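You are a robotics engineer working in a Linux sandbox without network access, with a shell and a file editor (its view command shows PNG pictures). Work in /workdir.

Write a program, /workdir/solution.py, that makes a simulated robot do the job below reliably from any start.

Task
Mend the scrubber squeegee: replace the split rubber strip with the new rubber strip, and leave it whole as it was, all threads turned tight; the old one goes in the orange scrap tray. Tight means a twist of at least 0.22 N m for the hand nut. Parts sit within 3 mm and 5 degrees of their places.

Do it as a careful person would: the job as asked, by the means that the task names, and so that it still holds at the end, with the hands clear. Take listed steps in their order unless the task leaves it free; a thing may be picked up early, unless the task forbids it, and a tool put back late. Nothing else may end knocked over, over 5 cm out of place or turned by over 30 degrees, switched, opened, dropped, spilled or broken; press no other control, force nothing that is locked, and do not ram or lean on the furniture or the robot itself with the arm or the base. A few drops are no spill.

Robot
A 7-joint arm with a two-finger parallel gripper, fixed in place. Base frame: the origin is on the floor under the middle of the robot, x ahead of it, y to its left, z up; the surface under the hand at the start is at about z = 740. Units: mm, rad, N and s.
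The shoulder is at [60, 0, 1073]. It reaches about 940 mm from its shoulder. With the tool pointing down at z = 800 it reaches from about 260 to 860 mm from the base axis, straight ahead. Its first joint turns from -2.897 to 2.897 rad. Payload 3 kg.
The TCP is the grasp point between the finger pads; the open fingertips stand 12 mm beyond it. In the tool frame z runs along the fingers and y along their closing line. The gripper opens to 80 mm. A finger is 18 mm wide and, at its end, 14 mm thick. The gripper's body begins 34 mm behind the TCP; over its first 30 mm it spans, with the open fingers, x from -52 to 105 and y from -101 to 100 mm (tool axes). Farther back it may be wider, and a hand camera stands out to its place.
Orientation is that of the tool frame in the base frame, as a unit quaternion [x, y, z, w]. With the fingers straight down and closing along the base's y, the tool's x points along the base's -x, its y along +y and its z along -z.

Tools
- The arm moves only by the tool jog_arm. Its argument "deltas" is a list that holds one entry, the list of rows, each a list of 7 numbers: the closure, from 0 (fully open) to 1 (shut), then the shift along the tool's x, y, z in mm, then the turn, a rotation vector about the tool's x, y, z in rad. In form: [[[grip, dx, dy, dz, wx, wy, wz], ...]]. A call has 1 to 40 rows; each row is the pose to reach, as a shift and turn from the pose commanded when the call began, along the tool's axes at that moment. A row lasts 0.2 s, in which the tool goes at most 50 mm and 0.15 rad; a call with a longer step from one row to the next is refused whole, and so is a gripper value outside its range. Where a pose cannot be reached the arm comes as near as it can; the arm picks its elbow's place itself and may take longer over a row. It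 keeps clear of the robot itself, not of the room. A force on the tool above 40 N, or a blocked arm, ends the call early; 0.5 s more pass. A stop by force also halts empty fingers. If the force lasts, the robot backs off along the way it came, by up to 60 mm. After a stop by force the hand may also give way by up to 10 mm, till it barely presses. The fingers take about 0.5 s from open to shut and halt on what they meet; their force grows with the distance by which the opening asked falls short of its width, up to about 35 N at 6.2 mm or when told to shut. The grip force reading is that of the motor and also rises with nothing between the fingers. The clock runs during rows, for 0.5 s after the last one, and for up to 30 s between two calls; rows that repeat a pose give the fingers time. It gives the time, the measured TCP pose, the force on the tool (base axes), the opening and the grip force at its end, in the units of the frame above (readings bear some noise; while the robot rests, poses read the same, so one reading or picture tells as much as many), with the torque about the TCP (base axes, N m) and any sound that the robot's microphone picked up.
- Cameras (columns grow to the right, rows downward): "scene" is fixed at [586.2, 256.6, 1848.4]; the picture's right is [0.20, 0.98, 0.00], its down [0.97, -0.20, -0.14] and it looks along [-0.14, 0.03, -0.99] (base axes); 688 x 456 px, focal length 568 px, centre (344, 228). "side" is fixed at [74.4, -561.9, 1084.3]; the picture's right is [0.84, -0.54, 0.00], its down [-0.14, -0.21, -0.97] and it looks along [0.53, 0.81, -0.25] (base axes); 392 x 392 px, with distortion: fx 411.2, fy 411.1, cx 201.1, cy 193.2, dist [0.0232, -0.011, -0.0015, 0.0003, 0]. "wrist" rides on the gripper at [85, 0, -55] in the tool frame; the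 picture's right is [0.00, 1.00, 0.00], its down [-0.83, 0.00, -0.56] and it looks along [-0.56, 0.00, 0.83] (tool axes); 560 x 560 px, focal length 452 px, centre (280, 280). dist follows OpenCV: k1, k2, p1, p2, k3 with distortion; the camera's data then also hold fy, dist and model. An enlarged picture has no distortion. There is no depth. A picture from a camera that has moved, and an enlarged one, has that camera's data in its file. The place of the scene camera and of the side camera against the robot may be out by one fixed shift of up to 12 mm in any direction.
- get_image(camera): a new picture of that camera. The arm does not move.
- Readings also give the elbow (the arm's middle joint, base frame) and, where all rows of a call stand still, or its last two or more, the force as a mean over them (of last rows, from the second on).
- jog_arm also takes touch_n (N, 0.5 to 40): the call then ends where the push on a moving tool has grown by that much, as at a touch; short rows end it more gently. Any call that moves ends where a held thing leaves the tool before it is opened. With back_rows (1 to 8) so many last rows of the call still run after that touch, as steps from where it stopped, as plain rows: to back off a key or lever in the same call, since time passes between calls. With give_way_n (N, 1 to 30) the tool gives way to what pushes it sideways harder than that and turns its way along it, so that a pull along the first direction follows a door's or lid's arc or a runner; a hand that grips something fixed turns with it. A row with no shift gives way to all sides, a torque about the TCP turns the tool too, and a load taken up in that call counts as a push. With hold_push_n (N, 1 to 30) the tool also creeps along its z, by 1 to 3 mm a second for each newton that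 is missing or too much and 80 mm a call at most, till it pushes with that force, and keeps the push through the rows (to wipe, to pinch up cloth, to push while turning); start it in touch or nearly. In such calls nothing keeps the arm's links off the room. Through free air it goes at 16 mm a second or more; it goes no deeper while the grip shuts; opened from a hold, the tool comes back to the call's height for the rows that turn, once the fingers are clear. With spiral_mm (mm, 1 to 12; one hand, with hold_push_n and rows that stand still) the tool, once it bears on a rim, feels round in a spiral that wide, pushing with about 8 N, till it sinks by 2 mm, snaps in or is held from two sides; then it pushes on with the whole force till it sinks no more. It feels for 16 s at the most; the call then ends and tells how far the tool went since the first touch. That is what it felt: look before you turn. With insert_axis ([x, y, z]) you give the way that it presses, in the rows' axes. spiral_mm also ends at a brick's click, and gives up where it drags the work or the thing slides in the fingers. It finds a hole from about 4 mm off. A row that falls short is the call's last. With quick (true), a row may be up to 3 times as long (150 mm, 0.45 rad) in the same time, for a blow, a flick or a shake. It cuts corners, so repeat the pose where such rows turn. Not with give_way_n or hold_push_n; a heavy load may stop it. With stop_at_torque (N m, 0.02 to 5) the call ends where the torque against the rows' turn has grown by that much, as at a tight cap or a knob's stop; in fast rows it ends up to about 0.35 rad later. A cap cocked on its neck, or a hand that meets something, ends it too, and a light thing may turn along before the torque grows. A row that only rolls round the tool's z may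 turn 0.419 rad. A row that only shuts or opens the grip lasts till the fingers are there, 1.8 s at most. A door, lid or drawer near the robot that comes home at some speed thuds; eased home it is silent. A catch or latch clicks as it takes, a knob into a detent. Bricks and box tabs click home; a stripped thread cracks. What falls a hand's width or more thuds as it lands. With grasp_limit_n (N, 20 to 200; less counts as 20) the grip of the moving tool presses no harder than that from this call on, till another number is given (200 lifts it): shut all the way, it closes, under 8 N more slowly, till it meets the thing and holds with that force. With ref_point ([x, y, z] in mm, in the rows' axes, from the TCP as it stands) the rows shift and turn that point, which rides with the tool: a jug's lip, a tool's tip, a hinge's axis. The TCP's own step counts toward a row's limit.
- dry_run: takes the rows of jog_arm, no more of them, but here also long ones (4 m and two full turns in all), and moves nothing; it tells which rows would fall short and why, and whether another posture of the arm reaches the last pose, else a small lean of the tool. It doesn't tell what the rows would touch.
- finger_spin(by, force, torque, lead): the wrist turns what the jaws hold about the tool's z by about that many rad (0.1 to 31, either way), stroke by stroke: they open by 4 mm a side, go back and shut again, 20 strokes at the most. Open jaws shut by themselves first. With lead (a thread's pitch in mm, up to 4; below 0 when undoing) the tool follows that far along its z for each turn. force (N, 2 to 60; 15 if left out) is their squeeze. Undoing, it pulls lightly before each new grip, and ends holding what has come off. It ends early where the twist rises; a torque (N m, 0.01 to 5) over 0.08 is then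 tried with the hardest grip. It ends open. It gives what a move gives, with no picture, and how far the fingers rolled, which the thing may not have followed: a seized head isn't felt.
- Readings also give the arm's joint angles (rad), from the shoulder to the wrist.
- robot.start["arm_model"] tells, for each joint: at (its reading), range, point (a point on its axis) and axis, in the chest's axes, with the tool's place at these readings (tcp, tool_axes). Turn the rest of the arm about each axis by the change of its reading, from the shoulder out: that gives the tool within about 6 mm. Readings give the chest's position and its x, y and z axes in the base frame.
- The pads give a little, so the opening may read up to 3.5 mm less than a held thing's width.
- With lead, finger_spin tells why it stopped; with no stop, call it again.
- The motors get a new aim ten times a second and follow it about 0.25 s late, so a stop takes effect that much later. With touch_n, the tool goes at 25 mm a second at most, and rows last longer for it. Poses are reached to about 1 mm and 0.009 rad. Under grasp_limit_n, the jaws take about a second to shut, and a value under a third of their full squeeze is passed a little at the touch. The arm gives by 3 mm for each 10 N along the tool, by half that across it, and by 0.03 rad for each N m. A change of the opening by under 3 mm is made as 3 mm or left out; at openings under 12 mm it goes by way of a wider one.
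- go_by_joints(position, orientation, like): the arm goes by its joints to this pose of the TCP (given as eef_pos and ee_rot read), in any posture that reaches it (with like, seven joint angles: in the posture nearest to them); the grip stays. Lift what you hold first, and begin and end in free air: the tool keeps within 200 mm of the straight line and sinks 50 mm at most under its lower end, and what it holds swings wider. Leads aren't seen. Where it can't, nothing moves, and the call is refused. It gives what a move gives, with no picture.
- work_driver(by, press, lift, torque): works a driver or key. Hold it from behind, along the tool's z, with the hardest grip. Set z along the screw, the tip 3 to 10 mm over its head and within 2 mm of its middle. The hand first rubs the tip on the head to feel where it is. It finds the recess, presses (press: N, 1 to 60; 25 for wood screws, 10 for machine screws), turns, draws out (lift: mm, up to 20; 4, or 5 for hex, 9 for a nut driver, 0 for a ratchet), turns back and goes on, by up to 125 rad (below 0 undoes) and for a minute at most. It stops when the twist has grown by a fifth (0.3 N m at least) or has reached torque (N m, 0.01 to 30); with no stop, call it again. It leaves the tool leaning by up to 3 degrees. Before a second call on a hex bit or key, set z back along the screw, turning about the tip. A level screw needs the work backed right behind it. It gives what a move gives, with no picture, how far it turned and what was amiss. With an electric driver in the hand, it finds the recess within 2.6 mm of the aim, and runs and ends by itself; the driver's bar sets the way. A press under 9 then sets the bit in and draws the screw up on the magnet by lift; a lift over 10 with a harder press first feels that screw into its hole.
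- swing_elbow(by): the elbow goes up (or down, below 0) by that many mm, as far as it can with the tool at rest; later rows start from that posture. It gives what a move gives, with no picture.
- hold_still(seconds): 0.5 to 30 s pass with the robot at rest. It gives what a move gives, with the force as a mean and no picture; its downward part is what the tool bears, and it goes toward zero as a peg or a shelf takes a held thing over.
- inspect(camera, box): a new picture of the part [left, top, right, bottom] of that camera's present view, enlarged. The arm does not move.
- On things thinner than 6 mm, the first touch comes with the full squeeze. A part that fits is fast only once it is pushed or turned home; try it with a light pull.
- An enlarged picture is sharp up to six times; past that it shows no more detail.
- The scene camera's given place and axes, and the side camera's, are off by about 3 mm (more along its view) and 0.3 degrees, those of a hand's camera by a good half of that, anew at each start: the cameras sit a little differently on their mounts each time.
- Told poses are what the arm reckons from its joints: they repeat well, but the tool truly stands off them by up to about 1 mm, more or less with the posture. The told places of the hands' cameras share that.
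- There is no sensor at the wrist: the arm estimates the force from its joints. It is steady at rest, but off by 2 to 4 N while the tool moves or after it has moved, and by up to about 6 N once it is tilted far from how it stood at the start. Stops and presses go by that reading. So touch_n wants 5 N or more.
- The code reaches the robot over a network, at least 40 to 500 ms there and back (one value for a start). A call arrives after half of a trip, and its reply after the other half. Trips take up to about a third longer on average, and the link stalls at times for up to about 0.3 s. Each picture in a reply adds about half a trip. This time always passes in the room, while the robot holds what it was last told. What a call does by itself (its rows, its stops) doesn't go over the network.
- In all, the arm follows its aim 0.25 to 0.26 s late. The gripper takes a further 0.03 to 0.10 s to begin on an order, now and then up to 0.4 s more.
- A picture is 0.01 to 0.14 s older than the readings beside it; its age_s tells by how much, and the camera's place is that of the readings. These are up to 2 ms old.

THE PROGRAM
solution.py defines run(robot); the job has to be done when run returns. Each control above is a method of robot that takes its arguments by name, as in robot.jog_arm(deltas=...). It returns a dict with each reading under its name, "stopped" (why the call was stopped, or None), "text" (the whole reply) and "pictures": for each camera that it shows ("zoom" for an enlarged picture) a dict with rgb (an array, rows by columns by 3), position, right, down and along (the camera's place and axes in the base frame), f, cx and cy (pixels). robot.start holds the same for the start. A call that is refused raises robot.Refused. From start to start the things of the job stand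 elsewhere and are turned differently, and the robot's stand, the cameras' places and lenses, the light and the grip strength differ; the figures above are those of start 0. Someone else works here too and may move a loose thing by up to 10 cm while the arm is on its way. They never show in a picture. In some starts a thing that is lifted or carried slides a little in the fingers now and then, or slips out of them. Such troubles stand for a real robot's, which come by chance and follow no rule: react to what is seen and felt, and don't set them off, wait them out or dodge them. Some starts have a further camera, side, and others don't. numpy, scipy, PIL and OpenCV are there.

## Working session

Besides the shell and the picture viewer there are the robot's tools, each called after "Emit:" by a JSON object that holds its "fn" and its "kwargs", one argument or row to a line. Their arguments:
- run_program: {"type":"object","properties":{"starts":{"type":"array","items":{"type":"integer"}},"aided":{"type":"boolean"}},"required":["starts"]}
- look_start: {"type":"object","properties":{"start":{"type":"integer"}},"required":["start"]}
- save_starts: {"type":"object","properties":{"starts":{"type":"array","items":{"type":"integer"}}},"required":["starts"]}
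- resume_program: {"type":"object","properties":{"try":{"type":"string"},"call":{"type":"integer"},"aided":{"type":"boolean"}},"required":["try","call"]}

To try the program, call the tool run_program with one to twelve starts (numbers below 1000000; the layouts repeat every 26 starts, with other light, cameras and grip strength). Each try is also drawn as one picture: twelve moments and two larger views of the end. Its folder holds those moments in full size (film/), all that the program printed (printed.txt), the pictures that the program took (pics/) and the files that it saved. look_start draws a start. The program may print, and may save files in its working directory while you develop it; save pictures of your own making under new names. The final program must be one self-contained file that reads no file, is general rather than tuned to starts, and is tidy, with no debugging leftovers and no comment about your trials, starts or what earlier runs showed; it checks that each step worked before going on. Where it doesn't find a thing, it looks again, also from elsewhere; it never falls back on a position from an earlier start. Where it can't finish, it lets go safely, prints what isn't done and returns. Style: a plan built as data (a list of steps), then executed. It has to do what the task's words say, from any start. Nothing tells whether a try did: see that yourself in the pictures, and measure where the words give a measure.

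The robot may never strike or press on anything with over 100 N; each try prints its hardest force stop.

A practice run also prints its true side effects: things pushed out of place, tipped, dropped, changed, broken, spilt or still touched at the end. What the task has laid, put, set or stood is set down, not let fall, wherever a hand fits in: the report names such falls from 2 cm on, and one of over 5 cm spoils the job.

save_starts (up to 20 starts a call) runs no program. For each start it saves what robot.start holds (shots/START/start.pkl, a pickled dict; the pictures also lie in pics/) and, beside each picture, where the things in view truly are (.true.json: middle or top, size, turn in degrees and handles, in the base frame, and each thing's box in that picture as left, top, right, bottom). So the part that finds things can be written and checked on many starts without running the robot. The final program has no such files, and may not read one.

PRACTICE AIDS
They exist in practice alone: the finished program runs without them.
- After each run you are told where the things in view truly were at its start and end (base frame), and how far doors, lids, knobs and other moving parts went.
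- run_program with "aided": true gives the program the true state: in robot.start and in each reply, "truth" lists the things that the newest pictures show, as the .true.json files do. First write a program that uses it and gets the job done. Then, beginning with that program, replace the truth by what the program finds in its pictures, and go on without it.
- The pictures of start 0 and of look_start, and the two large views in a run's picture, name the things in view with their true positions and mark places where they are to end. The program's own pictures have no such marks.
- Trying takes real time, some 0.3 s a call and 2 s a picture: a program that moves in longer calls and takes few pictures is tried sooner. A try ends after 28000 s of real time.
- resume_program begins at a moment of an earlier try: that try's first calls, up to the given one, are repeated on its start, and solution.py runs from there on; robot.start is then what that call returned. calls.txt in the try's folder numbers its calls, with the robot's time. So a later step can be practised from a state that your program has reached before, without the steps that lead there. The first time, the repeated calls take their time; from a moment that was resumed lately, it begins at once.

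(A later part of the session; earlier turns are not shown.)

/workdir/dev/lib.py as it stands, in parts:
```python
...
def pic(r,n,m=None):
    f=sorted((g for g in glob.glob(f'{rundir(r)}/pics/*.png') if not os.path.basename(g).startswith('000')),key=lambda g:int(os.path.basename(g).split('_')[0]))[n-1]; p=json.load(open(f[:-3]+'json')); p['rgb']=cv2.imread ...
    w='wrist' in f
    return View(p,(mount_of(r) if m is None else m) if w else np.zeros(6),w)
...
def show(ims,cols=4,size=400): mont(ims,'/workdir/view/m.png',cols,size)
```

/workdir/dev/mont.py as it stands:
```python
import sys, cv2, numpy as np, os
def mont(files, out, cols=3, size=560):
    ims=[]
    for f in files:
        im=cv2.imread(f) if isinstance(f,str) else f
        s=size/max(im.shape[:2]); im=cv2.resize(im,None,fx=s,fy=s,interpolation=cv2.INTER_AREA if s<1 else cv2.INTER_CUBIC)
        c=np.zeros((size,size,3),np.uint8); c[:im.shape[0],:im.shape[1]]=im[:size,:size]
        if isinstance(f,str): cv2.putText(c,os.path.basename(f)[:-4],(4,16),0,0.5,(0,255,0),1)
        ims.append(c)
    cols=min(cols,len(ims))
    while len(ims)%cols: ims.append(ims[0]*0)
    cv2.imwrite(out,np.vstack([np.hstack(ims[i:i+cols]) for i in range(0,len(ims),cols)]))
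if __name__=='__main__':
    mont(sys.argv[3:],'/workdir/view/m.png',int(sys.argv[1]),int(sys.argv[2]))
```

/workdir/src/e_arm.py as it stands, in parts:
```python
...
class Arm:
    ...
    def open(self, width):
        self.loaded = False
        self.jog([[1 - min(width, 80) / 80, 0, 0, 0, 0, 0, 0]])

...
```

```bash
cd /workdir && sed -n 1,330p src/f_job.py
```

```text
# ---------------------------------------------------------------- the job

CRUISE_Z = 840.0
LEAD, NUT_GRIP_DEPTH = 40.0, 4.0
GRIP_HEIGHT = {OLD: -1.0, NEW: -1.0, BAR: 2.7}
TIGHT_TWIST = 0.3


def grips(flat, pose):
    """Tool poses for gripping a flat part, from upright near its middle to leaning near its end."""
    near = [(LEAD, 0, 0), (LEAD + 15, 0, 0), (LEAD + 15, 5, 0)]
    far = sorted(((90.0, pitch, roll) for pitch in range(0, 21, 5) for roll in range(-15, 16, 5)), key=lambda g: g[1] + 2 * abs(g[2]))
    for lead, pitch, roll in near + far:
        at = spot(pose, lead, middle(flat), max(pose.at[2] + GRIP_HEIGHT[flat], TABLE_Z + 12.7 + 0.15 * pitch + 0.8 * abs(roll)))
        yield at, upright(pose.yaw) @ rotation(np.radians([roll, -pitch, 0]))


def reachable_grip(flat, pose):
    for at, turn in grips(flat, pose):
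        if wrist_distance(at, turn[:, 2]) <= WRIST_REACH:
            return at, turn
    raise Trouble(f"the {flat.name} is out of reach")


class Job:
    """What is known about the things, and the actions that the plan is made of."""

    def __init__(self, robot):
        self.robot, self.arm = robot, Arm(robot)
        self.mount, self.scene_shift = np.zeros(6), np.zeros(3)
        self.mounted, self.loose, self.hold = [OLD, BAR, *NUTS], {}, None
        self.squeegee = self.table = None

    # ------------------------------------------------------------ looking

    def look(self):
        return View(self.robot.get_image(camera="wrist")["pictures"]["wrist"], self.mount, on_hand=True)

    def scene(self):
        view = View(self.robot.get_image(camera="scene")["pictures"]["scene"])
        view.at = view.at + self.scene_shift
        return view

    def lookouts(self, view):
        """Directions for the arm, those first in which it hides least of the table in a scene view."""
        work = view.on_plane(view.centre, TABLE_Z)
        ahead = bearing(work - SHOULDER)
        zone = np.array([work + 400 * side * axes(ahead)[1] - back * axes(ahead)[0] for side in np.linspace(-1, 1, 9) for back in (0, 200)])

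        def hiding(azimuth):
            hand = level(SHOULDER + HOME_RADIUS * axes(azimuth)[0], HOME_Z)
            shadows = view.on_plane(view.project(hand + np.outer([0, 120, 300], Z)), TABLE_Z)
            return shortfall(gap(shadows[:, None], zone).min(), 260) + 2000 * abs(azimuth - ahead) + 1e6 * (abs(azimuth) > 2.5)

        return sorted(ahead + np.array([-1.3, -0.9, -0.45, 0.0, 0.45, 0.9, 1.3]), key=hiding)

    def survey(self, attempt):
        """Take the arm out of the scene camera's way and find everything afresh."""
        arm, lookout = self.arm, self.lookouts(View(self.robot.start["pictures"]["scene"]))[attempt]
        if arm.at[2] < HOME_Z - 100:
            arm.go(level(arm.aim_at, max(arm.aim_at[2], CRUISE_Z + 50)))
            arm.sweep(bearing(arm.at - SHOULDER), roll_middle(arm.at))
        arm.sweep(lookout, lookout + ROLL_MIDDLE)
        view = self.scene()
        if self.table is None:
            self.find_first(view)
        for thing, pose in self.loose.items():
            others = [self.place_of(nut) for nut in NUTS if thing in NUTS and nut is not thing]
            found, score = locate(view, model_of(thing, pose.at[2]), pose, 130, 0 if thing in NUTS else 0.7, avoid=others)
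            if score > 0.6:
                self.loose[thing] = found
            log("  survey", thing.name, found.at, np.degrees(found.yaw), score)  # DEV
        hidden = view.shadow(corners(pose, extent(thing), 5) for thing, pose in self.loose.items())
        layers = [part for part in self.mounted if part not in NUTS]
        found, score = locate(view, squeegee_model(layers), self.squeegee, 130, 0.7, hidden)
        log("  survey squeegee", found.at, np.degrees(found.yaw), score)  # DEV
        if score > 0.55:
            self.squeegee = found
        self.table = Table(view, self.squeegee, [(pose, extent(thing)) for thing, pose in self.loose.items()])

    def find_first(self, view):
        centre = view.on_plane(view.centre, TABLE_Z)
        self.squeegee, score = locate(view, squeegee_model([OLD, BAR]), Pose(centre, 0.0), 400, np.pi)
        if score < 0.6:
            raise Trouble("the squeegee is not to be seen")
        for thing, top in ((NEW, REST_Z + NEW.thick), (TRAY, TRAY_RIM_Z)):
            near = Pose(level(self.squeegee.at, top), self.squeegee.yaw - np.pi / 2)
            self.loose[thing], score = locate(view, model_of(thing, top), near, 650, np.pi / 2)
            if score < 0.7:
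                raise Trouble(f"the {thing.name} is not to be seen")

    def place_of(self, nut):
        return self.loose[nut].at if nut in self.loose else spot(self.squeegee, nut.u, 0, NUT_SEAT_Z)

    def find_near(self, thing, guess, view, hidden=None):
        """A thing's pose in a view of the hand camera, by its colour."""
        pose, score = locate(view, model_of(thing, guess.at[2]), guess, 60, 0 if thing in NUTS else 0.3, hidden)
        log("  near", thing.name, pose.at, np.degrees(pose.yaw), score)  # DEV
        if score < 0.6:
            raise Trouble(f"the {thing.name} is not where it was")
        return pose

    def look_from(self, point, heading, back, above):
        self.travel(within_reach(point - back * axes(heading)[0] + above * Z), upright(heading))
        return self.look()

    def find_nut(self, nut, heading):
        """The middle of a nut's top from two looks, which leave the hand over it."""
        top = self.place_of(nut)
        high = self.look_from(top, heading, 50, 85)
        first = see_nut(high, self.find_near(nut, Pose(top, 0.0), high).at)
        low = self.look_from(first, heading, 0, 25)
        top = cross_rays([(high, first), (low, see_nut(low, first, 9.0))])
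        log("  nut", first, top)  # DEV
        return top

    def find_stud(self, u, view):
        foot_z = BEAM_Z + sum(part.thick for part in self.mounted if part not in NUTS)
        return see_stud(view, spot(self.squeegee, u, 0, STUD_Z), foot_z)

    def find_studs(self, back, across):
        """Measure the squeegee's pose by its studs, with the hand this far behind and beside each."""
        tops = []
        for u in (-STUD_U, STUD_U):
            self.travel(spot(self.squeegee, u - back, across, CRUISE_Z - 10), self.tool_for(self.squeegee)[1])
            tops.append(self.find_stud(u, self.look()))
        log("  studs", tops, gap(*tops))  # DEV
        if abs(gap(*tops) - 2 * STUD_U) > 1.5:
            raise Trouble("the studs are not where they should be")
        self.squeegee = Pose(level(np.mean(tops, axis=0), TABLE_Z), bearing(tops[1] - tops[0]))

    def see_held(self):
        """Measure how the held thing sits in the fingers; tell its place and axes."""
        view, (thing, offset, turn, _) = self.look(), self.hold
        at, turn = view.tool_at + view.tool_axes @ offset, view.tool_axes @ turn
        if thing in NUTS:
            ray = (see_nut(view, at, 12.0) - view.at) @ view.tool_axes
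            at = view.at + view.tool_axes @ ray * ((at - view.at) @ view.tool_axes[:, 0] / ray[0])
        else:
            at, turn = see_flat(view, thing, at, turn)
        self.hold = self.hold._replace(offset=(at - view.tool_at) @ view.tool_axes, axes=view.tool_axes.T @ turn)
        log("  held", thing.name, self.hold.offset, np.degrees(rotation_vector(self.hold.axes @ upright(0))))  # DEV
        return at, turn

    def nut_top(self, swing):
        """The middle of the top of the nut between the fingers, seen before and after a swing round it."""
        sightings = []
        for angle in (0.0, swing):
            if angle:
                self.arm.swing(angle)
            view = self.look()
            sightings.append((view, see_nut(view, view.tool_at + NUT_GRIP_DEPTH * Z)))
        log("  nut top", cross_rays(sightings), self.arm.at)  # DEV
        return cross_rays(sightings)

    # ------------------------------------------------------------ moving and handling

    def tool_for(self, pose):
        """The tool's pose that brings the held thing, level, to a pose."""
        if self.hold is None:
            return pose.at, upright(pose.yaw)
        turn = frame(pose.yaw) @ self.hold.axes.T
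        return pose.at - turn @ self.hold.offset, turn

    @property
    def lead(self):
        """How far ahead of the held thing's middle the fingers are."""
        return -self.hold.offset @ self.hold.axes[:, 0]

    def travel(self, at, turn):
        """Go to a pose of the tool: straight if it is near, else up, across the table and down."""
        arm = self.arm
        if arm.at[2] > HOME_Z - 20:
            arm.sweep(bearing(at - SHOULDER), heading_of(turn))
        start, end = Pose(arm.aim_at, heading_of(arm.aim_axes)), Pose(at, heading_of(turn))
        if gap(start.at, at) > 60 or abs(wrap(end.yaw - start.yaw)) > 0.3:
            heights = np.maximum([start.at[2], at[2]], CRUISE_Z)
            if start.at[2] < heights[0] - 12:
                arm.go(level(start.at, heights[0]))
            if self.table and gap(start.at, at) > 220:
                via = self.table.half_way(load_discs(self.hold.thing, self.lead) if self.hold else HAND, start, end)
                arm.go(level(via.at, heights.mean()), frame(via.yaw - end.yaw) @ turn)
            if at[2] < heights[1] - 12:
                arm.go(level(at, heights[1]), turn)
        arm.go(at, turn)

    def take(self, thing, pose):
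        """Lift the thing in the grip, which has this pose, clear of what it lay on."""
        arm, at, tool_at = self.arm, pose.at, self.arm.at
        if thing in NUTS:
            view = self.look()
            at, tool_at = see_nut(view, at), view.tool_at
        self.hold = Hold(thing, (at - tool_at) @ arm.axes, arm.axes.T @ frame(pose.yaw), self.loose.get(thing))
        arm.loaded = True
        if arm.feel(30, touch=10):
            self.hold = None
            raise Trouble(f"the {thing.name} does not come free")
        self.loose.pop(thing, None)
        self.mounted = [part for part in self.mounted if part is not thing]
        self.see_held()

    def lower_onto(self, at, turn, opening):
        """Bring the open fingers down round a thing."""
        self.arm.open(opening)
        self.arm.go(at + 20 * Z, turn)
        if self.arm.feel(at[2] - self.arm.aim_at[2]) > 2.5:
            raise Trouble("the fingers came down on something")

    def pick_flat(self, flat):
        if flat in self.mounted:
            self.find_studs(45, middle(flat))
            pose = Pose(level(self.squeegee.at, flat.seat + flat.thick), self.squeegee.yaw)
        else:
            pose = self.loose[flat]
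            pose = self.find_near(flat, pose, self.look_from(spot(pose, 110), pose.yaw, 0, 150))
            at, turn = reachable_grip(flat, pose)
            self.travel(at + 50 * Z, turn)
            at, turn = see_flat(self.look(), flat, pose.at, frame(pose.yaw))
            pose = self.loose[flat] = Pose(at, bearing(turn[:, 0]))
            log("  flat", at, np.degrees([pose.yaw, turn[2, 0]]))  # DEV
        width = flat.back - flat.front
        at, turn = reachable_grip(flat, pose)
        self.lower_onto(at, turn, width + 16)
        self.arm.shut(width - 4, width + 3)
        self.take(flat, pose)

    def grip_nut(self, nut, heading):
        top = self.find_nut(nut, heading)
        self.lower_onto(top - NUT_GRIP_DEPTH * Z, upright(heading), NUT_OPENING + 4)
        self.arm.shut(28, 36)
        if self.arm.width > 32.3:
            self.arm.swing(np.pi / 8)
            self.arm.shut(28, 36)
        return top

    def let_go(self, room=14.0):
        self.hold = None
        self.arm.open(self.arm.width + room)
        self.arm.go(self.arm.aim_at + 30 * Z, pace=10.0)

    def set_down(self, pose, room=14.0):
        """Lower the held thing till it, or the fingertips beside it, rest at a pose, and let go."""
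        thing, (at, turn) = self.hold.thing, self.tool_for(pose)
        self.travel(at + 40 * Z, turn)
        self.see_held()
        at, turn = self.tool_for(pose)
        self.arm.go(at + 35 * Z, turn)
        short = self.arm.feel(-41, touch=6) - 6
        log("  set down short", short)  # DEV
        if not -4 < short < 14:
            raise Trouble(f"the {thing.name} did not come to rest where it should")
        self.loose[thing] = pose
        if short > 3:
            self.arm.go(self.arm.aim_at + 2 * Z)
        self.let_go(room)

    def park(self):
        """Set the held thing down on a free spot of the table."""
        thing, hand = self.hold.thing, Pose(self.arm.at, heading_of(self.arm.axes))
        posts, taken = [spot(self.squeegee, u) for u in (-STUD_U, STUD_U)], ()
        if thing in NUTS and BAR in self.mounted:
            discs = load_discs(BAR, LEAD)
            bar = self.table.free_spot(discs, Pose(spot(self.squeegee, LEAD), self.squeegee.yaw), posts)
            taken = discs_at(discs, bar.at, np.array(bar.yaw))
        if thing in NUTS:
            posts, hand = [spot(self.squeegee, u) for u in np.linspace(-150, 150, 7)], Pose(hand.at, self.squeegee.yaw - np.pi / 2)
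        free = self.table.free_spot(load_discs(thing, self.lead), hand, posts, taken)
        log("  park", free.at, np.degrees(free.yaw), Table.last)  # DEV
        across = 0.0 if thing in NUTS else -middle(thing)
        self.set_down(Pose(spot(free, -self.lead, across, TABLE_Z + thing.thick), free.yaw))

    def free_hand(self):
        """After trouble: set down what is still held, open the fingers and rise."""
        arm = self.arm
        if self.hold and arm.loaded:
            arm.go(level(arm.aim_at, max(arm.aim_at[2], CRUISE_Z)), pace=10.0)
            self.set_down(self.hold.source) if self.hold.source else self.park()
        elif self.hold:
            thing, offset, turn, _ = self.hold
            at = level(arm.at + arm.axes @ offset, TABLE_Z + thing.thick)
            self.loose[thing], self.hold = Pose(at, bearing((arm.axes @ turn)[:, 0])), None
            self.mounted = [part for part in self.mounted if part is not thing]
        if arm.closure == 1:
            self.let_go()

    def line_up(self, goal, holes):
        """Bring the held thing's holes, which lie this far along it, to their places in a goal pose."""
        arm = self.arm
        at, turn = self.tool_for(goal)
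        self.travel(at + 20 * Z, turn)
        for allowed in (0.0, 0.6, 0.7, 0.9, 1.1, 1.1, 1.2, 1.3):
            at, turn = self.see_held()
            misses = np.array([at + u * turn[:, 0] - spot(goal, u) for u in holes])
            miss, off_level = gap(misses, 0).max(), np.abs(misses[:, 2]).max()
            log("  miss", miss, misses, np.degrees(wrap(bearing(turn[:, 0]) - goal.yaw)))  # DEV
            if miss > 2.5 or off_level > 2:
                arm.go(*self.tool_for(goal))
            elif miss > allowed:
                yaw = wrap(goal.yaw - bearing(turn[:, 0])) if len(holes) > 1 else 0.0
                swivel = frame(FINE_TURN * round(yaw / FINE_TURN))
                shift = (goal.at - arm.at - swivel @ (at - arm.at)) * FLAT @ arm.axes
                arm.go(arm.aim_at + arm.aim_axes @ (FINE_SHIFT * np.round(shift / FINE_SHIFT)), swivel @ arm.aim_axes)
            else:
                return at
        raise Trouble(f"the {self.hold.thing.name} does not line up with the studs")

    def spin(self, way, half_turns):
        """Turn a nut by half turns, way +1 to tighten and -1 to undo; it stays in the grip."""
        for count in range(half_turns):
            if count:
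                self.arm.swing(-way * np.pi)
            self.arm.screw(way * np.pi)

    def spin_and_see(self, way, half_turns):
        """Spin a nut, then centre the open fingers on it for more; tell its top."""
        self.spin(way, half_turns)
        top = self.nut_top(-way * np.pi)
        self.arm.go(top - NUT_GRIP_DEPTH * Z, upright(heading_of(self.arm.aim_axes)))
        return top

    def tighten(self):
        """Turn a nut on in small steps till it twists back hard."""
        arm, twists, turned, step = self.arm, [], 0.0, 0.1
        arm.shut(28, 36)
        settled = arm.width
        for _ in range(130):
            arm.screw(step)
            turned, settled = turned + step, min(settled, arm.width)
```

```bash
cd /workdir && sed -n 330,800p src/f_job.py; cat dev/tail.py dev/lg.sh dev/lib.py dev/ed.py
```

```text
            turned, settled = turned + step, min(settled, arm.width)
            twists.append(arm.twist)
            idle = np.median(twists[:-4]) if len(twists) > 12 else 0.0
            twist = np.mean(twists[-4:]) - idle
            log(f"{arm.twist:.2f}/{arm.width - settled:.1f}", end=" ")  # DEV
            if len(twists) >= 3 and (twist >= TIGHT_TWIST or twist >= 0.2 and arm.width > settled + 0.8):
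                log("\n  tight", idle, twist)  # DEV
                return
            if turned > np.pi + (1.0 if twist > 0.08 else 0.0):
                arm.swing(-np.pi)
                arm.shut(28, 36)
                turned, settled = turned - np.pi, arm.width
        raise Trouble("the nut does not come tight")

    # ------------------------------------------------------------ actions of the plan

    def gauge_cameras(self):
        """Correct both cameras' told places by looks at the nuts from several sides."""
        sightings, tops, coarse = [], [], [self.place_of(nut) for nut in NUTS]
        for k, nut in enumerate(NUTS):
            top = coarse[k]
            for n, (turn, back, above) in enumerate(((1.5, 55, 90), (1.5, 0, 25), (0, 45, 42), (-1.5, 45, 42), (-1.5, 0, 25))):
                view = self.look_from(top, roll_middle(top) + turn * (1 - 2 * k), back, above)
                top = see_nut(view, top if n else self.find_near(nut, Pose(top, 0.0), view).at)
                sightings.append((view.picture, view.project(top), k))
            tops.append(top)
        self.mount, tops = fit_mount(sightings, tops)
        log("  mount", self.mount * [1, 1, 1, 1000, 1000, 1000], tops, gap(*tops), tops - coarse)  # DEV
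        if abs(gap(*tops) - 2 * STUD_U) > 1.5 or gap(tops, coarse).max() > 25:
            raise Trouble("the squeegee has moved")
        self.scene_shift = (tops - coarse).mean(0) * FLAT

    def take_off_nut(self, nut):
        if nut not in self.mounted:
            return
        top = self.grip_nut(nut, roll_middle(self.place_of(nut)) - np.pi / 2)
        for _ in range(3):
            half_turns = int(2 * (NUT_FREE_Z - top[2]) / THREAD_PITCH) - 1
            if half_turns > 1:
                top = self.spin_and_see(-1, half_turns)
        if top[2] < NUT_FREE_Z - 1.5 * THREAD_PITCH:
            raise Trouble("the nut does not come undone")
        self.arm.go(level(top, NUT_FREE_Z - NUT_GRIP_DEPTH - 2 * THREAD_PITCH))
        self.spin(-1, 4)
        self.take(nut, Pose(level(top, NUT_FREE_Z), heading_of(self.arm.axes)))
        self.park()

    def take_off_bar(self):
        if BAR in self.mounted:
            self.pick_flat(BAR)
            self.park()

    def scrap_old_strip(self):
        self.pick_flat(OLD)
        tray = self.loose[TRAY]
        self.travel(*self.tool_for(Pose(spot(tray, 115 - self.lead, -middle(OLD), TRAY_RIM_Z + 35), tray.yaw)))
        view = self.look()
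        near = Pose(view.tool_at + view.tool_axes @ self.hold.offset + (self.lead + 10) * view.tool_axes[:, 0], tray.yaw)
        hidden = view.shadow([corners(near, (80, OLD.front, OLD.back), 2)])
        tray = self.loose[TRAY] = self.find_near(TRAY, tray, view, hidden)
        self.set_down(Pose(spot(tray, 0, -middle(OLD), TRAY_FLOOR_Z + OLD.thick), tray.yaw), room=4.0)
        strip = self.find_near(OLD, self.loose[OLD], self.look_from(spot(tray, 110), tray.yaw, 0, 150))
        if (np.abs((corners(strip, extent(OLD)) - tray.at) @ frame(tray.yaw))[:, :2] > [180, 55]).any():
            raise Trouble("the split strip does not lie in the tray")
        del self.loose[OLD]

    def lay_on(self, flat):
        self.pick_flat(flat)
        if self.lead > LEAD + 35:
            self.park()
            self.pick_flat(flat)
        self.find_studs(30, -flat.back + flat.front - 5)
        seated = Pose(level(self.squeegee.at, flat.seat + flat.thick), self.squeegee.yaw)
        hovering = self.line_up(Pose(level(seated.at, STUD_Z + flat.thick + 5), seated.yaw), (-STUD_U, STUD_U))
        offset, turn = self.hold.offset, self.hold.axes
        short = self.arm.feel(-10, touch=6)
        view = self.look()
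        expected = view.tool_axes @ turn
        _, tilted = see_edges(view, flat, view.tool_at + view.tool_axes @ offset, expected)
        log("  threading", short, np.degrees(tilted[2, 0] - expected[2, 0]))  # DEV
        if short or abs(tilted[2, 0] - expected[2, 0]) > 0.015:
            raise Trouble(f"the {flat.name} does not go over the studs")
        short = self.arm.feel(seated.at[2] - 5 - (hovering[2] - 10), touch=6) - 5
        log("  laid short", short)  # DEV
        self.loose[flat] = seated
        self.let_go()
        self.arm.go(level(self.arm.aim_at, CRUISE_Z))
        at, turn = see_edges(self.look(), flat, seated.at, frame(seated.yaw))
        log("  laid", at - seated.at, np.degrees([wrap(bearing(turn[:, 0]) - seated.yaw), turn[2, 0]]))  # DEV
        if max(np.linalg.norm(at + u * turn[:, 0] - spot(seated, u)) for u in (0, STUD_U)) > 3:
            raise Trouble(f"the {flat.name} is not in its seat")
        del self.loose[flat]
        self.mounted.append(flat)

    def set_on_stud(self, nut):
        """Carry a loose nut to the tip of its stud; tell where its top is then."""
        arm = self.arm
        top = self.grip_nut(nut, self.loose[nut].yaw)
        self.take(nut, Pose(top, heading_of(arm.axes)))
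        stud = spot(self.squeegee, nut.u, 0, STUD_Z)
        heading = roll_middle(stud) + np.pi / 2
        stud = self.find_stud(nut.u, self.look_from(stud, heading, 45, 35))
        for nudge in (0.0, 1.2, -1.2):
            goal = Pose(stud + nudge * axes(heading)[0] + (nut.thick + 4) * Z, heading)
            hovering = self.line_up(goal, (0.0,))
            short = arm.feel(NUT_FREE_Z - 5 - hovering[2], touch=6) - 5
            log("  nut short", short)  # DEV
            if abs(short) < 2.5:
                self.hold, arm.loaded = None, False
                self.mounted.append(nut)
                return level(stud, NUT_FREE_Z)
            arm.go(arm.aim_at + 10 * Z)
        raise Trouble("the nut does not go onto its stud")

    def screw_on_nut(self, nut):
        if nut in self.mounted:
            top = self.grip_nut(nut, roll_middle(self.place_of(nut)) + np.pi / 2)
        else:
            top = self.set_on_stud(nut)
        for _ in range(3):
            half_turns = int(2 * (top[2] - NUT_SEAT_Z) / THREAD_PITCH - 1.5)
            if half_turns > 0:
                top = self.spin_and_see(+1, half_turns)
        if top[2] > NUT_SEAT_Z + 1.5 * THREAD_PITCH:
            raise Trouble("the nut does not take the thread")
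        self.tighten()
        self.let_go()
        if abs(self.find_nut(nut, heading_of(self.arm.axes))[2] - NUT_SEAT_Z) > 1.2 * THREAD_PITCH:
            raise Trouble("the nut is not down on the bar")

    def stand_clear(self):
        """The survey before this action has taken the hand away; all that is left is to check."""
        if set(self.mounted) != {NEW, BAR, *NUTS}:
            raise Trouble("the squeegee is not whole")


PLAN = [
    Step("gauge the cameras", Job.gauge_cameras, ()),
    Step("take off the first hand nut", Job.take_off_nut, (NUTS[0],)),
    Step("take off the second hand nut", Job.take_off_nut, (NUTS[1],)),
    Step("take off the clamp bar", Job.take_off_bar, ()),
    Step("put the split strip in the scrap tray", Job.scrap_old_strip, ()),
    Step("lay the new strip on the studs", Job.lay_on, (NEW,)),
    Step("lay the clamp bar on the studs", Job.lay_on, (BAR,)),
    Step("screw the first hand nut on tight", Job.screw_on_nut, (NUTS[0],)),
    Step("screw the second hand nut on tight", Job.screw_on_nut, (NUTS[1],)),
    Step("stand clear", Job.stand_clear, ()),
]
ATTEMPTS = 5


def carry_out(job, step):
    for attempt in range(ATTEMPTS):
        try:
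            job.free_hand()
            job.survey(attempt)
            step.action(job, *step.args)
            return True
        except (Trouble, job.robot.Refused) as trouble:
            print(f"{step.name}: {trouble}")
            log_trouble()  # DEV
    return False


def run(robot):
    job = Job(robot)
    for number, step in enumerate(PLAN):
        log("STEP", step.name)  # DEV
        if not carry_out(job, step):
            try:
                job.free_hand()
            except (Trouble, robot.Refused) as trouble:
                print(f"letting go: {trouble}")
            print("Not done:", "; ".join(left.name for left in PLAN[number:]))
            return
    print("The squeegee is mended.")


# DEV tail
import traceback, builtins
np.set_printoptions(precision=2, suppress=True, linewidth=220)
_S = dict(n=0, t=0.0, seen={}, job=None)
_file = open('log.txt', 'w')
def _fmt(a):
    if isinstance(a, (float, np.floating)): return '%.2f' % a
    if isinstance(a, (list, np.ndarray)): return ' '.join(str(np.array(a)).split())
    return str(a)
def log(*a, end='\n'):
    _file.write(('[%d p%d] ' % (_S['n'], _S.get('p', 0)) if end == '\n' else '') + ' '.join(map(_fmt, a)) + end); _file.flush()
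def log_trouble():
    tb = traceback.format_exc().strip().split('\n')
    log('TROUBLE', tb[-1][:200], '<', ' '.join(l.split(', in ')[-1] for l in tb if l.strip().startswith('File')), 'match', np.array(getattr(match, 'last', 0)))
class _Proxy:
    def __init__(self, robot): self._r = robot; self.start = robot.start; self.Refused = robot.Refused
    def __getattr__(self, name):
        def call(**kw):
            r = getattr(self._r, name)(**kw); _S['n'] += 1; _S['t'] = r.get('clock', _S['t'])
            if r.get('stopped') and 'as much as was asked' not in r['stopped']: log('STOP', r['stopped'][:200], r.get('eef_pos'), r.get('contact_force'))
            for k in r:
                if k.startswith('out of reach') or 'sound' in k or 'heard' in k: log('KEY', k[:150], str(r[k])[:150])
            if 'pictures' in r and r['pictures']: _S['p'] = _S.get('p', 0) + 1
            if 'elbow' in r:
                e = (np.array(r['elbow']) - SHOULDER) @ frame(bearing(np.array(r['eef_pos']) - SHOULDER))
                if abs(e[1]) > _S.get('e', 100) + 25: _S['e'] = abs(e[1]); log('    elbow', e, np.array(r['joint angles']))
            job = _S['job']; held = job.hold.thing.name.split()[-1] if job and job.hold else None
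            names = {}
            for t in r.get('truth') or []:
                names.setdefault(t['name'], []).append(np.r_[t.get('centre', t.get('top')), t['yaw'], t.get('tilt', 0)])
            for nm, ps in names.items():
                old = _S['seen'].setdefault(nm, [])
                for p in ps:
                    if held and job.arm.loaded and held in nm and np.linalg.norm(p[:2] - r.get('eef_pos', job.arm.at)[:2]) < (60 if held == 'nut' else 400) and job.hold.thing.name.split()[0] in nm + ' first second':
                        if 'eef_pos' in r:
                            R = Rotation.from_quat(r['ee_rot']).as_matrix(); q = np.r_[(p[:3] - r['eef_pos']) @ R, p[4]]
                            if _S.get('q') is None or _S['q'][0] != nm or np.abs(q - _S['q'][1]).max() > 2.2: log('    T in hand', nm, q); _S['q'] = (nm, q)
                        continue
                    d = [np.linalg.norm(p[:3] - o[:3]) + (0 if 'nut' in nm else 2 * abs((p[3] - o[3] + 90) % 180 - 90)) + abs(p[4] - o[4]) for o in old]
                    if not d or min(d) > 4.5:
                        (log('    T', nm, p) if old and not ('nut' in nm and 800 < p[2] < 806) else None); old.append(p)
                        if 'nut' not in nm: del old[:-1]
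            return r
        return call
_run, _init = run, Job.__init__
def _i(self, robot): _init(self, robot); _S['job'] = self
Job.__init__ = _i
def run(robot):
    try: _run(_Proxy(robot))
    except Exception: log(traceback.format_exc()); raise
    log('END')
#!/bin/bash
grep -v ' survey ' /workdir/runs/$1/log.txt | sed 's/<run_path>.Trouble: //; s/  */ /g' | cut -c1-${2:-190}
import json,glob,pickle,os,sys,time
os.chdir('/tmp')
exec(open('/workdir/solution.py').read())
sys.path.insert(0,'/workdir/dev')
from mont import mont
def rundir(r): return '/workdir/runs/%03d_start%d'%r
def mount_of(r):
    for l in open(rundir(r)+'/log.txt'):
        if ' mount ' in l: m=np.array(l.split('mount [')[1].split(']')[0].split(),float)/[1,1,1,1e3,1e3,1e3]
    return m
def pic(r,n,m=None):
    f=sorted((g for g in glob.glob(f'{rundir(r)}/pics/*.png') if not os.path.basename(g).startswith('000')),key=lambda g:int(os.path.basename(g).split('_')[0]))[n-1]; p=json.load(open(f[:-3]+'json')); p['rgb']=cv2.imread(f)[:,:,::-1].copy()
    w='wrist' in f
    return View(p,(mount_of(r) if m is None else m) if w else np.zeros(6),w)
def zoom(V,P,pts=(),half=50,k=4):
    c=np.rint(V.project(P)).astype(int); im=cv2.warpAffine(V.rgb[:,:,::-1],np.array([[k,0,k*(half-c[0])],[0,k,k*(half-c[1])]],float),(2*half*k,)*2,flags=cv2.INTER_CUBIC)
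    im=np.clip(im*1.3,0,255).astype(np.uint8)
    for q in pts: cv2.circle(im,tuple(np.rint((V.project(q)-c+half)*k).astype(int).tolist()),1,(0,255,0),-1)
    return im
def show(ims,cols=4,size=400): mont(ims,'/workdir/view/m.png',cols,size)
class Ed:
    def __init__(s,n): s.n='/workdir/src/'+n+'.py' if '/' not in n else n; s.t=open(s.n).read()
    def rep(s,a,b):
        assert a in s.t,a
        s.t=s.t.replace(a,b); s.save()
    def span(s,a,b,new):
        i=s.t.index(a); j=s.t.index(b,i+1) if b else len(s.t); s.t=s.t[:i]+new+s.t[j:]; s.save()
    def save(s): open(s.n,'w').write(s.t)
```

```bash
cd /workdir && for s in 3 5; do echo "=== $s"; dev/lg.sh 017_start$s 170 | grep -v ' near \| nut top\| nut \[' | head -120; done
```

```text
=== 3
[0 p0] STEP gauge the cameras
[24 p11] mount [ 1.36 -0.53 -1.54 -0.93 -1.11 2.78] [[293.69 635.42 807.84] [127.14 745.74 807.89]] 199.77 [[-3.84 7.77 -0.16] [-4.65 6.16 -0.11]]
[24 p11] STEP take off the first hand nut
[72 p18] park [206.01 490.35 755. ] -124.03 169.48
[77 p19] set down short -0.57
[79 p19] STEP take off the second hand nut
[100 p22] T clamp bar [210. 692. 786. -33. 0.]
[129 p26] park [ 52.47 695.41 755. ] -124.03 98.29
[134 p27] set down short -0.87
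[136 p27] STEP take off the clamp bar
[146 p30] studs [[126.15 746.9 802. ] [293.13 636.76 802. ]] 200.03
[151 p30] T in hand clamp bar [-39.97 -1.21 7.15 0. ]
[152 p31] held clamp bar [-40.71 -0.26 1.91] [-0.09 0.01 -0.02]
[152 p31] park [182.05 565.66 755. ] -23.35 133.29
[156 p32] held clamp bar [-40.78 -0.22 2.15] [ 0.13 0.01 -0.02]
[158 p32] set down short -0.01
[159 p32] T clamp bar [146. 582. 745. -23. 0.]
[160 p32] STEP put the split strip in the scrap tray
[170 p35] studs [[126.01 746.89 802. ] [292.82 636.91 802. ]] 199.80
[174 p35] T split rubber strip [207. 686. 779. -33. 1.]
[175 p35] T in hand split rubber strip [-38.58 -0.51 0.07 1. ]
[176 p36] held split strip [-39.74 -7.88 -2.19] [ 0.11 0.06 -0.11]
[178 p36] STOP stopped in row 8: the held thing left the tool; the commanded pose is now the measured one [330.7 496.1 839.9] [0. 0.2 1. ]
[178 p36] T in hand split rubber strip [-58.8 -17.39 77. 6. ]
[178 p36] TROUBLE the part slipped out of the fingers < carry_out scrap_old_strip travel go jog match [ 0.64 14.25]
[179 p36] T split rubber strip [291. 543. 763. -44. 6.]
[191 p39] TROUBLE the edges of the split strip are not where they should be < carry_out scrap_old_strip pick_flat see_flat see_edges match [ 0.64 14.25]
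[202 p42] TROUBLE the edges of the split strip are not where they should be < carry_out scrap_old_strip pick_flat see_flat see_edges match [ 0.64 14.25]
[213 p45] TROUBLE the edges of the split strip are not where they should be < carry_out scrap_old_strip pick_flat see_flat see_edges match [ 0.64 14.25]
[213 p45] END
=== 5
[0 p0] STEP gauge the cameras
[24 p11] mount [-1.09 0.55 -0.27 -1.96 -0.47 0.85] [[202.28 422.21 807.95] [ 97.35 592.4 807.87]] 199.94 [[ -4.77 -11.9 -0.05] [ -4.69 -11.92 -0.13]]
[24 p11] STEP take off the first hand nut
[75 p18] park [222.8 298.13 755. ] -108.33 182.67
[80 p19] set down short -0.02
[82 p19] STEP take off the second hand nut
[134 p26] park [-84.25 590.37 755. ] -148.67 208.45
[139 p27] set down short -0.46
[141 p27] STEP take off the clamp bar
[151 p30] studs [[ 95.01 593.19 802. ] [200.12 423.8 802. ]] 199.36
[156 p30] T in hand clamp bar [-38.75 -0.67 7.77 0. ]
[157 p31] held clamp bar [-39.22 0.02 3.42] [0.01 0.36 0.18]
[157 p31] park [ 72.93 447.72 755. ] -58.15 249.09
[161 p32] held clamp bar [-39.2 -0.09 2.94] [-0. 0.12 0.23]
[163 p32] set down short 0.00
[164 p32] T clamp bar [ 53. 483. 745. -58. 0.]
[165 p32] STEP put the split strip in the scrap tray
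[175 p35] studs [[ 94.89 593.1 802. ] [200.3 423.38 802. ]] 199.79
[180 p35] T in hand split rubber strip [-40.62 -0.74 1.87 1. ]
[181 p36] held split strip [-40.22 -7.79 -0.87] [-0.11 -0.1 0.3 ]
[190 p38] held split strip [-40.57 -8.08 -0.27] [-0.04 0.02 0.37]
[192 p38] set down short 7.41
[194 p38] T split rubber strip [ 424. 306. 746. -136. 0.]
[198 p39] STEP lay the new strip on the studs
[209 p42] flat [ -8.78 764.9 759.61] [-148.45 -0.22]
[214 p42] T in hand new rubber strip [-41.51 -0.71 -0.32 0. ]
[215 p43] held new strip [-40.45 -7.65 -2.01] [-0.05 0.19 0.27]
[220 p45] studs [[ 94.93 593.72 802. ] [199.94 423.55 802. ]] 199.96
[222 p46] held new strip [-40.47 -7.7 -2.24] [-0.17 0.02 0.28]
[222 p46] miss 0.73 [[-0.07 0.38 20.56] [-0.73 -0.03 19.44]] -0.22
[224 p47] held new strip [-40.42 -7.7 -2.24] [-0.23 0.02 0.28]
[224 p47] miss 1.26 [[-1.19 -0.18 -0.19] [-1.24 -0.21 0.25]] -0.02
[226 p48] held new strip [-40.43 -7.7 -2.24] [-0.21 0.02 0.28]
[226 p48] miss 0.26 [[-0.1 0.23 -0.51] [-0.06 0.26 0.03]] 0.01
[228 p49] threading 3.93 0.00
[228 p49] TROUBLE the new strip does not go over the studs < carry_out lay_on match [ 0.74 10.52]
[233 p50] held new strip [-40.47 -7.72 -2.19] [-0.11 0.1 0.31]
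[235 p50] set down short -0.70
[248 p53] flat [ -8.89 765.89 759.33] [-148.3 -0.21]
[252 p53] T strip rest [ -12. 774. 747. -149. 0.]
[253 p53] T in hand new rubber strip [-41.74 -0.65 2.1 0. ]
[254 p54] held new strip [-40.74 -7.62 -0.61] [-0.01 -0.01 0.3 ]
[259 p56] studs [[ 94.88 593.78 802. ] [199.87 423.29 802. ]] 200.22
[261 p57] held new strip [-40.73 -7.8 -0.58] [-0.09 -0. 0.39]
[261 p57] miss 0.77 [[-0.61 0.47 19.88] [-0.36 0.62 19.98]] 0.09
[263 p58] held new strip [-40.72 -7.8 -0.58] [-0.1 -0. 0.39]
[263 p58] miss 0.78 [[-0.78 0.05 0.23] [-0.47 0.24 0.2 ]] 0.10
[265 p59] held new strip [-40.67 -7.8 -0.58] [-0.06 0. 0.39]
[265 p59] miss 0.78 [[-0.77 -0.12 0.11] [-0.46 0.06 0.19]] 0.10
[267 p60] held new strip [-40.71 -7.8 -0.58] [-0.07 0. 0.39]
[267 p60] miss 1.12 [[-0.23 0.9 -0.15] [ 0.12 1.11 -0.11]] 0.12
[269 p61] held new strip [-40.72 -7.8 -0.58] [-0.08 0. 0.39]
[269 p61] miss 1.11 [[ 0.69 0.21 -0.29] [ 1.03 0.42 -0.21]] 0.11
[271 p62] held new strip [-40.65 -7.8 -0.58] [-0.08 0. 0.39]
[271 p62] miss 0.65 [[-0.08 -0.64 -0.26] [ 0.26 -0.43 -0.21]] 0.11
[273 p63] threading 0.00 0.00
[274 p63] laid short 7.50
[275 p63] T new rubber strip [143. 504. 778. -58. 0.]
[278 p64] laid [0.08 0.05 0.36] [ 0.15 -0.13]
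[278 p64] STEP lay the clamp bar on the studs
[288 p67] flat [ 51.5 482.69 749.86] [-58.21 0.01]
[293 p67] T in hand clamp bar [-38.96 -0.78 7.56 0. ]
[294 p68] held clamp bar [-39.17 0.02 2.51] [ 0.08 -0.24 0.11]
[299 p70] studs [[ 94.72 593.48 802. ] [199.63 423.07 802. ]] 200.11
[301 p71] held clamp bar [-39.17 -0.04 3.17] [0.03 0.11 0.14]
[301 p71] miss 0.93 [[-0.92 -0.14 19.43] [-0.83 -0.07 20.54]] 0.03
[303 p72] held clamp bar [-39.16 -0.12 2.76] [-0.01 -0.08 0.18]
[303 p72] miss 0.62 [[-0.57 0.13 0.56] [-0.61 0.11 0.74]] -0.01
[305 p73] held clamp bar [-38.43 6.4 30.95] [ 0.38 13.42 -2.99]
[305 p73] miss 12.87 [[ -8.85 -9.35 -50.95] [ -2.79 1.3 -4. ]] 3.17
[306 p73] T in hand clamp bar [-39.42 -0.74 7.63 13. ]
[307 p74] TROUBLE the hole of the clamp bar is not where it should be < carry_out lay_on line_up see_held see_flat match [0.54 6.2 ]
[311 p75] TROUBLE the hole of the clamp bar is not where it should be < carry_out free_hand set_down see_held see_flat match [0.56 6.35]
[314 p76] TROUBLE the hole of the clamp bar is not where it should be < carry_out free_hand set_down see_held see_flat match [0.58 6.72]
[317 p77] TROUBLE the hole of the clamp bar is not where it should be < carry_out free_hand set_down see_held see_flat match [0.66 7.42]
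[320 p78] TROUBLE the hole of the clamp bar is not where it should be < carry_out free_hand set_down see_held see_flat match [0.62 7.18]
[323 p79] END
```

```bash
cd /workdir && for s in 6 8; do echo "=== $s"; dev/lg.sh 017_start$s 170 | grep -v ' near \| nut top\| nut \[\| studs \|^0\.\|^-0\.' | head -150; done; for s in 3 6; do cat runs/017_start$s/printed.txt | cut -c1-250 | head -20; done
```

```text
=== 6
[0 p0] STEP gauge the cameras
[23 p11] mount [-1.31 -0.07 -0.58 -0.9 -2.13 4.69] [[299.66 484.89 807.94] [170.32 637.63 807.89]] 200.15 [[-3.29 -7.26 -0.06] [-3.36 -7.13 -0.11]]
[23 p11] STEP take off the first hand nut
[69 p18] park [288.32 370.33 755. ] -139.39 134.63
[74 p19] set down short -0.62
[76 p19] STEP take off the second hand nut
[128 p26] TROUBLE the nut is not where it should be < carry_out take_off_nut take see_held see_nut match [0.35 3.32]
[129 p26] park [431.35 490.4 755. ] -120.42 328.88
[133 p27] TROUBLE the nut is not where it should be < carry_out free_hand park set_down see_held see_nut match [0.48 2.6 ]
[134 p27] park [431.35 490.4 755. ] -120.42 28.64
[136 p28] TROUBLE the nut is not where it should be < carry_out free_hand park set_down see_held see_nut match [0.48 2.56]
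[137 p28] park [431.35 490.4 755. ] -120.42 27.89
[139 p29] TROUBLE the nut is not where it should be < carry_out free_hand park set_down see_held see_nut match [0.48 2.6 ]
[140 p29] park [431.35 490.4 755. ] -120.42 28.04
[142 p30] END
=== 8
[0 p0] STEP gauge the cameras
[4 p1] elbow [ -88.85 -181.15 257.1 ] [ 0.12 -0.76 -1.04 3.03 -0.95 0.83 -1.51]
[23 p11] mount [ 1.44 0.07 0.75 -0.56 3.76 4.17] [[ 282.62 -225.22 808.21] [ 430.45 -90.47 808.05]] 200.02 [[ 3.71 -5.41 0.21] [ 4.06 -5.75 0.05]]
[23 p11] STEP take off the first hand nut
[72 p18] park [ 374.34 -319.55 755. ] -207.51 154.66
[77 p19] set down short -0.54
[79 p19] STEP take off the second hand nut
[128 p26] park [491.21 32.11 755. ] -257.17 179.24
[133 p27] set down short -0.08
[135 p27] STEP take off the clamp bar
[149 p30] T in hand clamp bar [-41.2 0.02 7.89 0. ]
[150 p31] held clamp bar [-40.62 -0.16 2.34] [-0.07 -0.11 0.15]
[150 p31] park [ 551.25 -157.68 755. ] -107.18 258.65
[155 p32] held clamp bar [-40.62 -0.16 2.34] [-0.08 -0.11 0.15]
[157 p32] set down short 0.31
[158 p32] T clamp bar [ 564. -119. 745. -107. 0.]
[159 p32] STEP put the split strip in the scrap tray
[172 p35] T split rubber strip [ 352. -153. 779. -137. 2.]
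[173 p35] T in hand split rubber strip [-40.27 -0.06 1.5 2. ]
[174 p36] held split strip [-40.96 -8.02 -1.21] [0.08 0.39 0.11]
[183 p38] held split strip [-41.37 -8.26 -0.91] [-0.18 0.36 0.1 ]
[185 p38] set down short 8.49
[187 p38] T split rubber strip [ 236. -415. 746. 143. 0.]
[191 p39] STEP lay the new strip on the studs
[201 p42] flat [679.6 64.35 759.43] [135.82 0.03]
[206 p42] T in hand new rubber strip [-38.89 -0.14 1.46 0. ]
[207 p43] held new strip [-39.29 -7.49 -1. ] [-0.14 0.05 -0.04]
[215 p46] held new strip [-39.23 -7.66 -1.15] [-0.21 -0.02 0.05]
[215 p46] miss 1.55 [[ 0.47 -1.19 20.85] [ 0.66 -1.4 20.92]] 0.08
[217 p47] held new strip [-39.23 -7.66 -1.15] [-0.25 -0.02 0.05]
[217 p47] miss 1.45 [[-0.13 -1.34 0.27] [-0.03 -1.45 0.42]] 0.05
[219 p48] held new strip [-39.2 -7.66 -1.15] [-0.23 -0.02 0.05]
[219 p48] miss 0.86 [[0.15 0.85 0.26] [0.33 0.65 0.41]] 0.08
[221 p49] held new strip [-39.2 -7.66 -1.15] [-0.23 -0.02 0.05]
[221 p49] miss 0.89 [[-0.8 0.38 -0.07] [-0.67 0.24 0.11]] 0.05
[223 p50] threading 0.00 -0.01
[224 p50] laid short 0.06
[225 p50] T new rubber strip [ 352. -153. 778. -137. 0.]
[228 p51] laid [ 0.14 -0.15 -0.05] [0.09 0.11]
[228 p51] STEP lay the clamp bar on the studs
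[237 p53] T clamp bar [ 576. -118. 745. -107. 0.]
[238 p54] T clamp bar [ 607. -115. 745. -107. 0.]
[238 p54] TROUBLE the hole of the clamp bar is not where it should be < carry_out lay_on pick_flat see_flat match [0.13 1.79]
[239 p54] T clamp bar [ 622. -114. 745. -107. 0.]
[249 p57] flat [ 621.86 -114.25 749.67] [-107.1 0.44]
[254 p57] T in hand clamp bar [-40.19 0.44 7.55 0. ]
[255 p58] held clamp bar [-40.8 0.01 2.08] [-0.06 -0.09 -0.1 ]
[262 p61] held clamp bar [-40.81 0.04 2.42] [-0.11 0.1 -0.12]
[262 p61] miss 1.09 [[ 0.04 -0.44 19.3 ] [ 0.52 -0.95 19.93]] 0.20
[264 p62] held clamp bar [-40.89 0.03 2.46] [-0.14 0.12 -0.11]
[264 p62] miss 0.79 [[ 0.11 -0.05 -0.04] [ 0.57 -0.55 0.79]] 0.19
[266 p63] held clamp bar [-40.83 -0. 2.25] [-0.12 -0. -0.09]
[266 p63] miss 0.70 [[ 0.04 -0.14 0.16] [ 0.43 -0.56 0.5 ]] 0.16
[268 p64] held clamp bar [-40.86 0.02 2.37] [-0.12 0.08 -0.11]
[268 p64] miss 0.70 [[ 0.02 -0.07 -0.06] [ 0.45 -0.53 0.52]] 0.18
[270 p65] threading 0.00 13.48
[275 p66] held clamp bar [-40.82 0.02 2.37] [-0.09 0.08 -0.11]
[277 p66] STOP stopped in row 20: the force on the tool passed its limit at 40 N (the readings are from after the stop); the commanded pose is now the measured one [ 610.
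[277 p66] set down short 0.44
[290 p69] flat [ 622.64 -115.36 749.98] [-107.09 0.38]
[296 p70] held clamp bar [-40.62 0.02 2.77] [ 0.02 0.13 -0.1 ]
[303 p73] held clamp bar [-40.59 -0.02 2.58] [-0.44 0.07 -0.09]
[303 p73] miss 1.21 [[ 0.96 -0.73 21. ] [ 0.81 -0.57 20.63]] -0.06
[305 p74] held clamp bar [-40.64 0.01 2.71] [-0.3 0.13 -0.1 ]
[305 p74] miss 0.58 [[ 0.18 -0.55 0.44] [ 0.1 -0.47 0.04]] -0.03
[307 p75] threading 0.00 0.01
[308 p75] laid short 0.42
[309 p75] T clamp bar [ 357. -159. 786. -138. 0.]
[312 p76] laid [ 0.01 -0.01 -0.06] [-0.11 0.13]
[312 p76] STEP screw the first hand nut on tight
[333 p83] miss 1.63 [[ 0.71 -1.47 20.21]] 0.10
[335 p84] miss 0.26 [[0.24 0.1 0.2 ]] 0.22
[336 p84] nut short 4.19
[339 p85] miss 1.52 [[ 0.28 -1.5 20.31]] 0.19
[341 p86] miss 1.02 [[ 0.12 -1.01 0.65]] -0.20
[343 p87] miss 0.17 [[0.06 0.16 0.58]] -0.13
[344 p87] nut short 4.15
[347 p88] miss 1.32 [[-0.22 -1.3 21.34]] 0.07
[349 p89] miss 1.07 [[-0.71 -0.79 0.24]] 0.04
[351 p90] miss 0.73 [[ 0.7 -0.22 0.4 ]] 0.07
[353 p91] miss 0.43 [[0.38 0.19 0.31]] 0.10
[354 p91] nut short 5.03
[355 p91] TROUBLE the nut does not go onto its stud < carry_out screw_on_nut set_on_stud match [1.25 9.89]
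[361 p92] set down short 0.65
[384 p99] miss 1.45 [[-0.08 -1.45 20.87]] -0.30
[386 p100] miss 0.52 [[ 0.28 -0.44 0.57]] 0.11
[387 p100] nut short 4.15
[390 p101] miss 1.05 [[ 0.5 -0.93 20.4 ]] 0.15
[392 p102] miss 0.43 [[-0.11 -0.42 0.78]] -0.15
[393 p102] nut short 4.71
[396 p103] miss 1.38 [[-0.2 -1.37 21.34]] 0.30
[398 p104] miss 1.52 [[ 0.56 -1.42 0.71]] -0.18
[400 p105] miss 1.26 [[-1.24 -0.21 0.22]] -0.20
[402 p106] miss 0.19 [[0.04 0.18 0.32]] -0.18
[403 p106] nut short 5.10
[404 p106] TROUBLE the nut does not go onto its stud < carry_out screw_on_nut set_on_stud match [ 1.31 10.22]
[410 p107] set down short 0.34
[433 p114] miss 1.95 [[ 0.27 -1.93 20.81]] 0.02
[435 p115] miss 0.47 [[-0.25 -0.4 0.29]] -0.06
[436 p115] nut short 4.06
[439 p116] miss 1.41 [[ 0.47 -1.33 20.9 ]] -0.06
[441 p117] miss 1.22 [[ 0.61 -1.05 0.31]] 0.36
[443 p118] miss 0.67 [[-0.66 -0.16 0.4 ]] 0.37
[444 p118] nut short 4.94
[447 p119] miss 1.17 [[ 0.82 -0.84 20.22]] -0.19
[449 p120] miss 1.17 [[-0.44 -1.08 0.52]] -0.14
[451 p121] miss 0.68 [[-0.66 0.14 0.28]] -0.16
[452 p121] nut short 4.84
[453 p121] TROUBLE the nut does not go onto its stud < carry_out screw_on_nut set_on_stud match [ 1.43 10.71]
[459 p122] set down short 0.08
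[482 p129] miss 1.06 [[-0.54 -0.91 20.41]] 0.11
[484 p130] miss 0.92 [[ 0.13 -0.91 -0.02]] 0.07
[486 p131] miss 0.40 [[ 0.35 -0.2 0.31]] 0.10
[487 p131] nut short 0.47
 tight 0.12 0.45
[562 p137] STEP screw the second hand nut on tight
[583 p144] miss 0.98 [[ 0.32 -0.93 20.06]] -0.09
[585 p145] miss 0.70 [[ 0.28 -0.64 0.49]] -0.11
[587 p146] miss 0.16 [[-0.08 0.14 0.34]] -0.08
[588 p146] nut short 0.01
[656 p150] T new rubber strip [ 352. -154. 778. -139. 0.]
 tight 0.16 0.38
[662 p152] STEP stand clear
[666 p153] END
gauge the cameras: it found no way there; nothing moved
take off the first hand nut: it found no way there; nothing moved
take off the second hand nut: it found no way there; nothing moved
take off the clamp bar: it found no way there; nothing moved
put the split strip in the scrap tray: it found no way there; nothing moved
put the split strip in the scrap tray: the part slipped out of the fingers
put the split strip in the scrap tray: the edges of the split strip are not where they should be
put the split strip in the scrap tray: the edges of the split strip are not where they should be
put the split strip in the scrap tray: the edges of the split strip are not where they should be
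Not done: put the split strip in the scrap tray; lay the new strip on the studs; lay the clamp bar on the studs; screw the first hand nut on tight; screw the second hand nut on tight; stand clear
gauge the cameras: it found no way there; nothing moved
take off the first hand nut: it found no way there; nothing moved
take off the second hand nut: it found no way there; nothing moved
take off the second hand nut: the nut is not where it should be
take off the second hand nut: the nut is not where it should be
take off the second hand nut: the nut is not where it should be
take off the second hand nut: the nut is not where it should be
letting go: the nut is not where it should be
Not done: take off the second hand nut; take off the clamp bar; put the split strip in the scrap tray; lay the new strip on the studs; lay the clamp bar on the studs; screw the first hand nut on tight; screw the second hand nut on tight; stand clear
```

```bash
cd /workdir && ls runs/017_start3 runs/017_start3/film; grep -n go_by runs/017_start3/calls.txt | head -12 | cut -c1-330
```

```text
runs/017_start3:
calls.txt
film
film.png
log.txt
pics
printed.txt
solution.py

runs/017_start3/film:
00_0s.png
01_22s.png
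02_39s.png
03_64s.png
04_86s.png
05_110s.png
06_151s.png
07_186s.png
08_236s.png
09_285s.png
10_342s.png
11_389s.png
1:1 2.9 s go_by_joints
3:3 7.2 s go_by_joints
26:26 36.1 s go_by_joints
27:27 38.7 s go_by_joints
29:29 42.0 s go_by_joints
81:81 155.1 s go_by_joints
82:82 157.3 s go_by_joints
84:84 160.7 s go_by_joints
138:138 281.8 s go_by_joints
139:139 284.7 s go_by_joints
141:141 287.8 s go_by_joints
162:162 320.6 s go_by_joints
```

```bash
cd /workdir && cat > dev/v.py <<'E'
import sys
exec(open('/workdir/dev/lib.py').read())
ims=[]
for a in sys.argv[3:]:
    r,s,n=map(int,a.split(':'))
    V=pic((r,s),n,np.zeros(6)); ims.append(V.rgb[:,:,::-1].astype(np.uint8))
show(ims,int(sys.argv[1]),int(sys.argv[2]))
E
python dev/v.py 3 520 17:5:73 17:6:26 17:6:27 17:3:39 17:8:65 17:8:84
```

```text
(no output)
```

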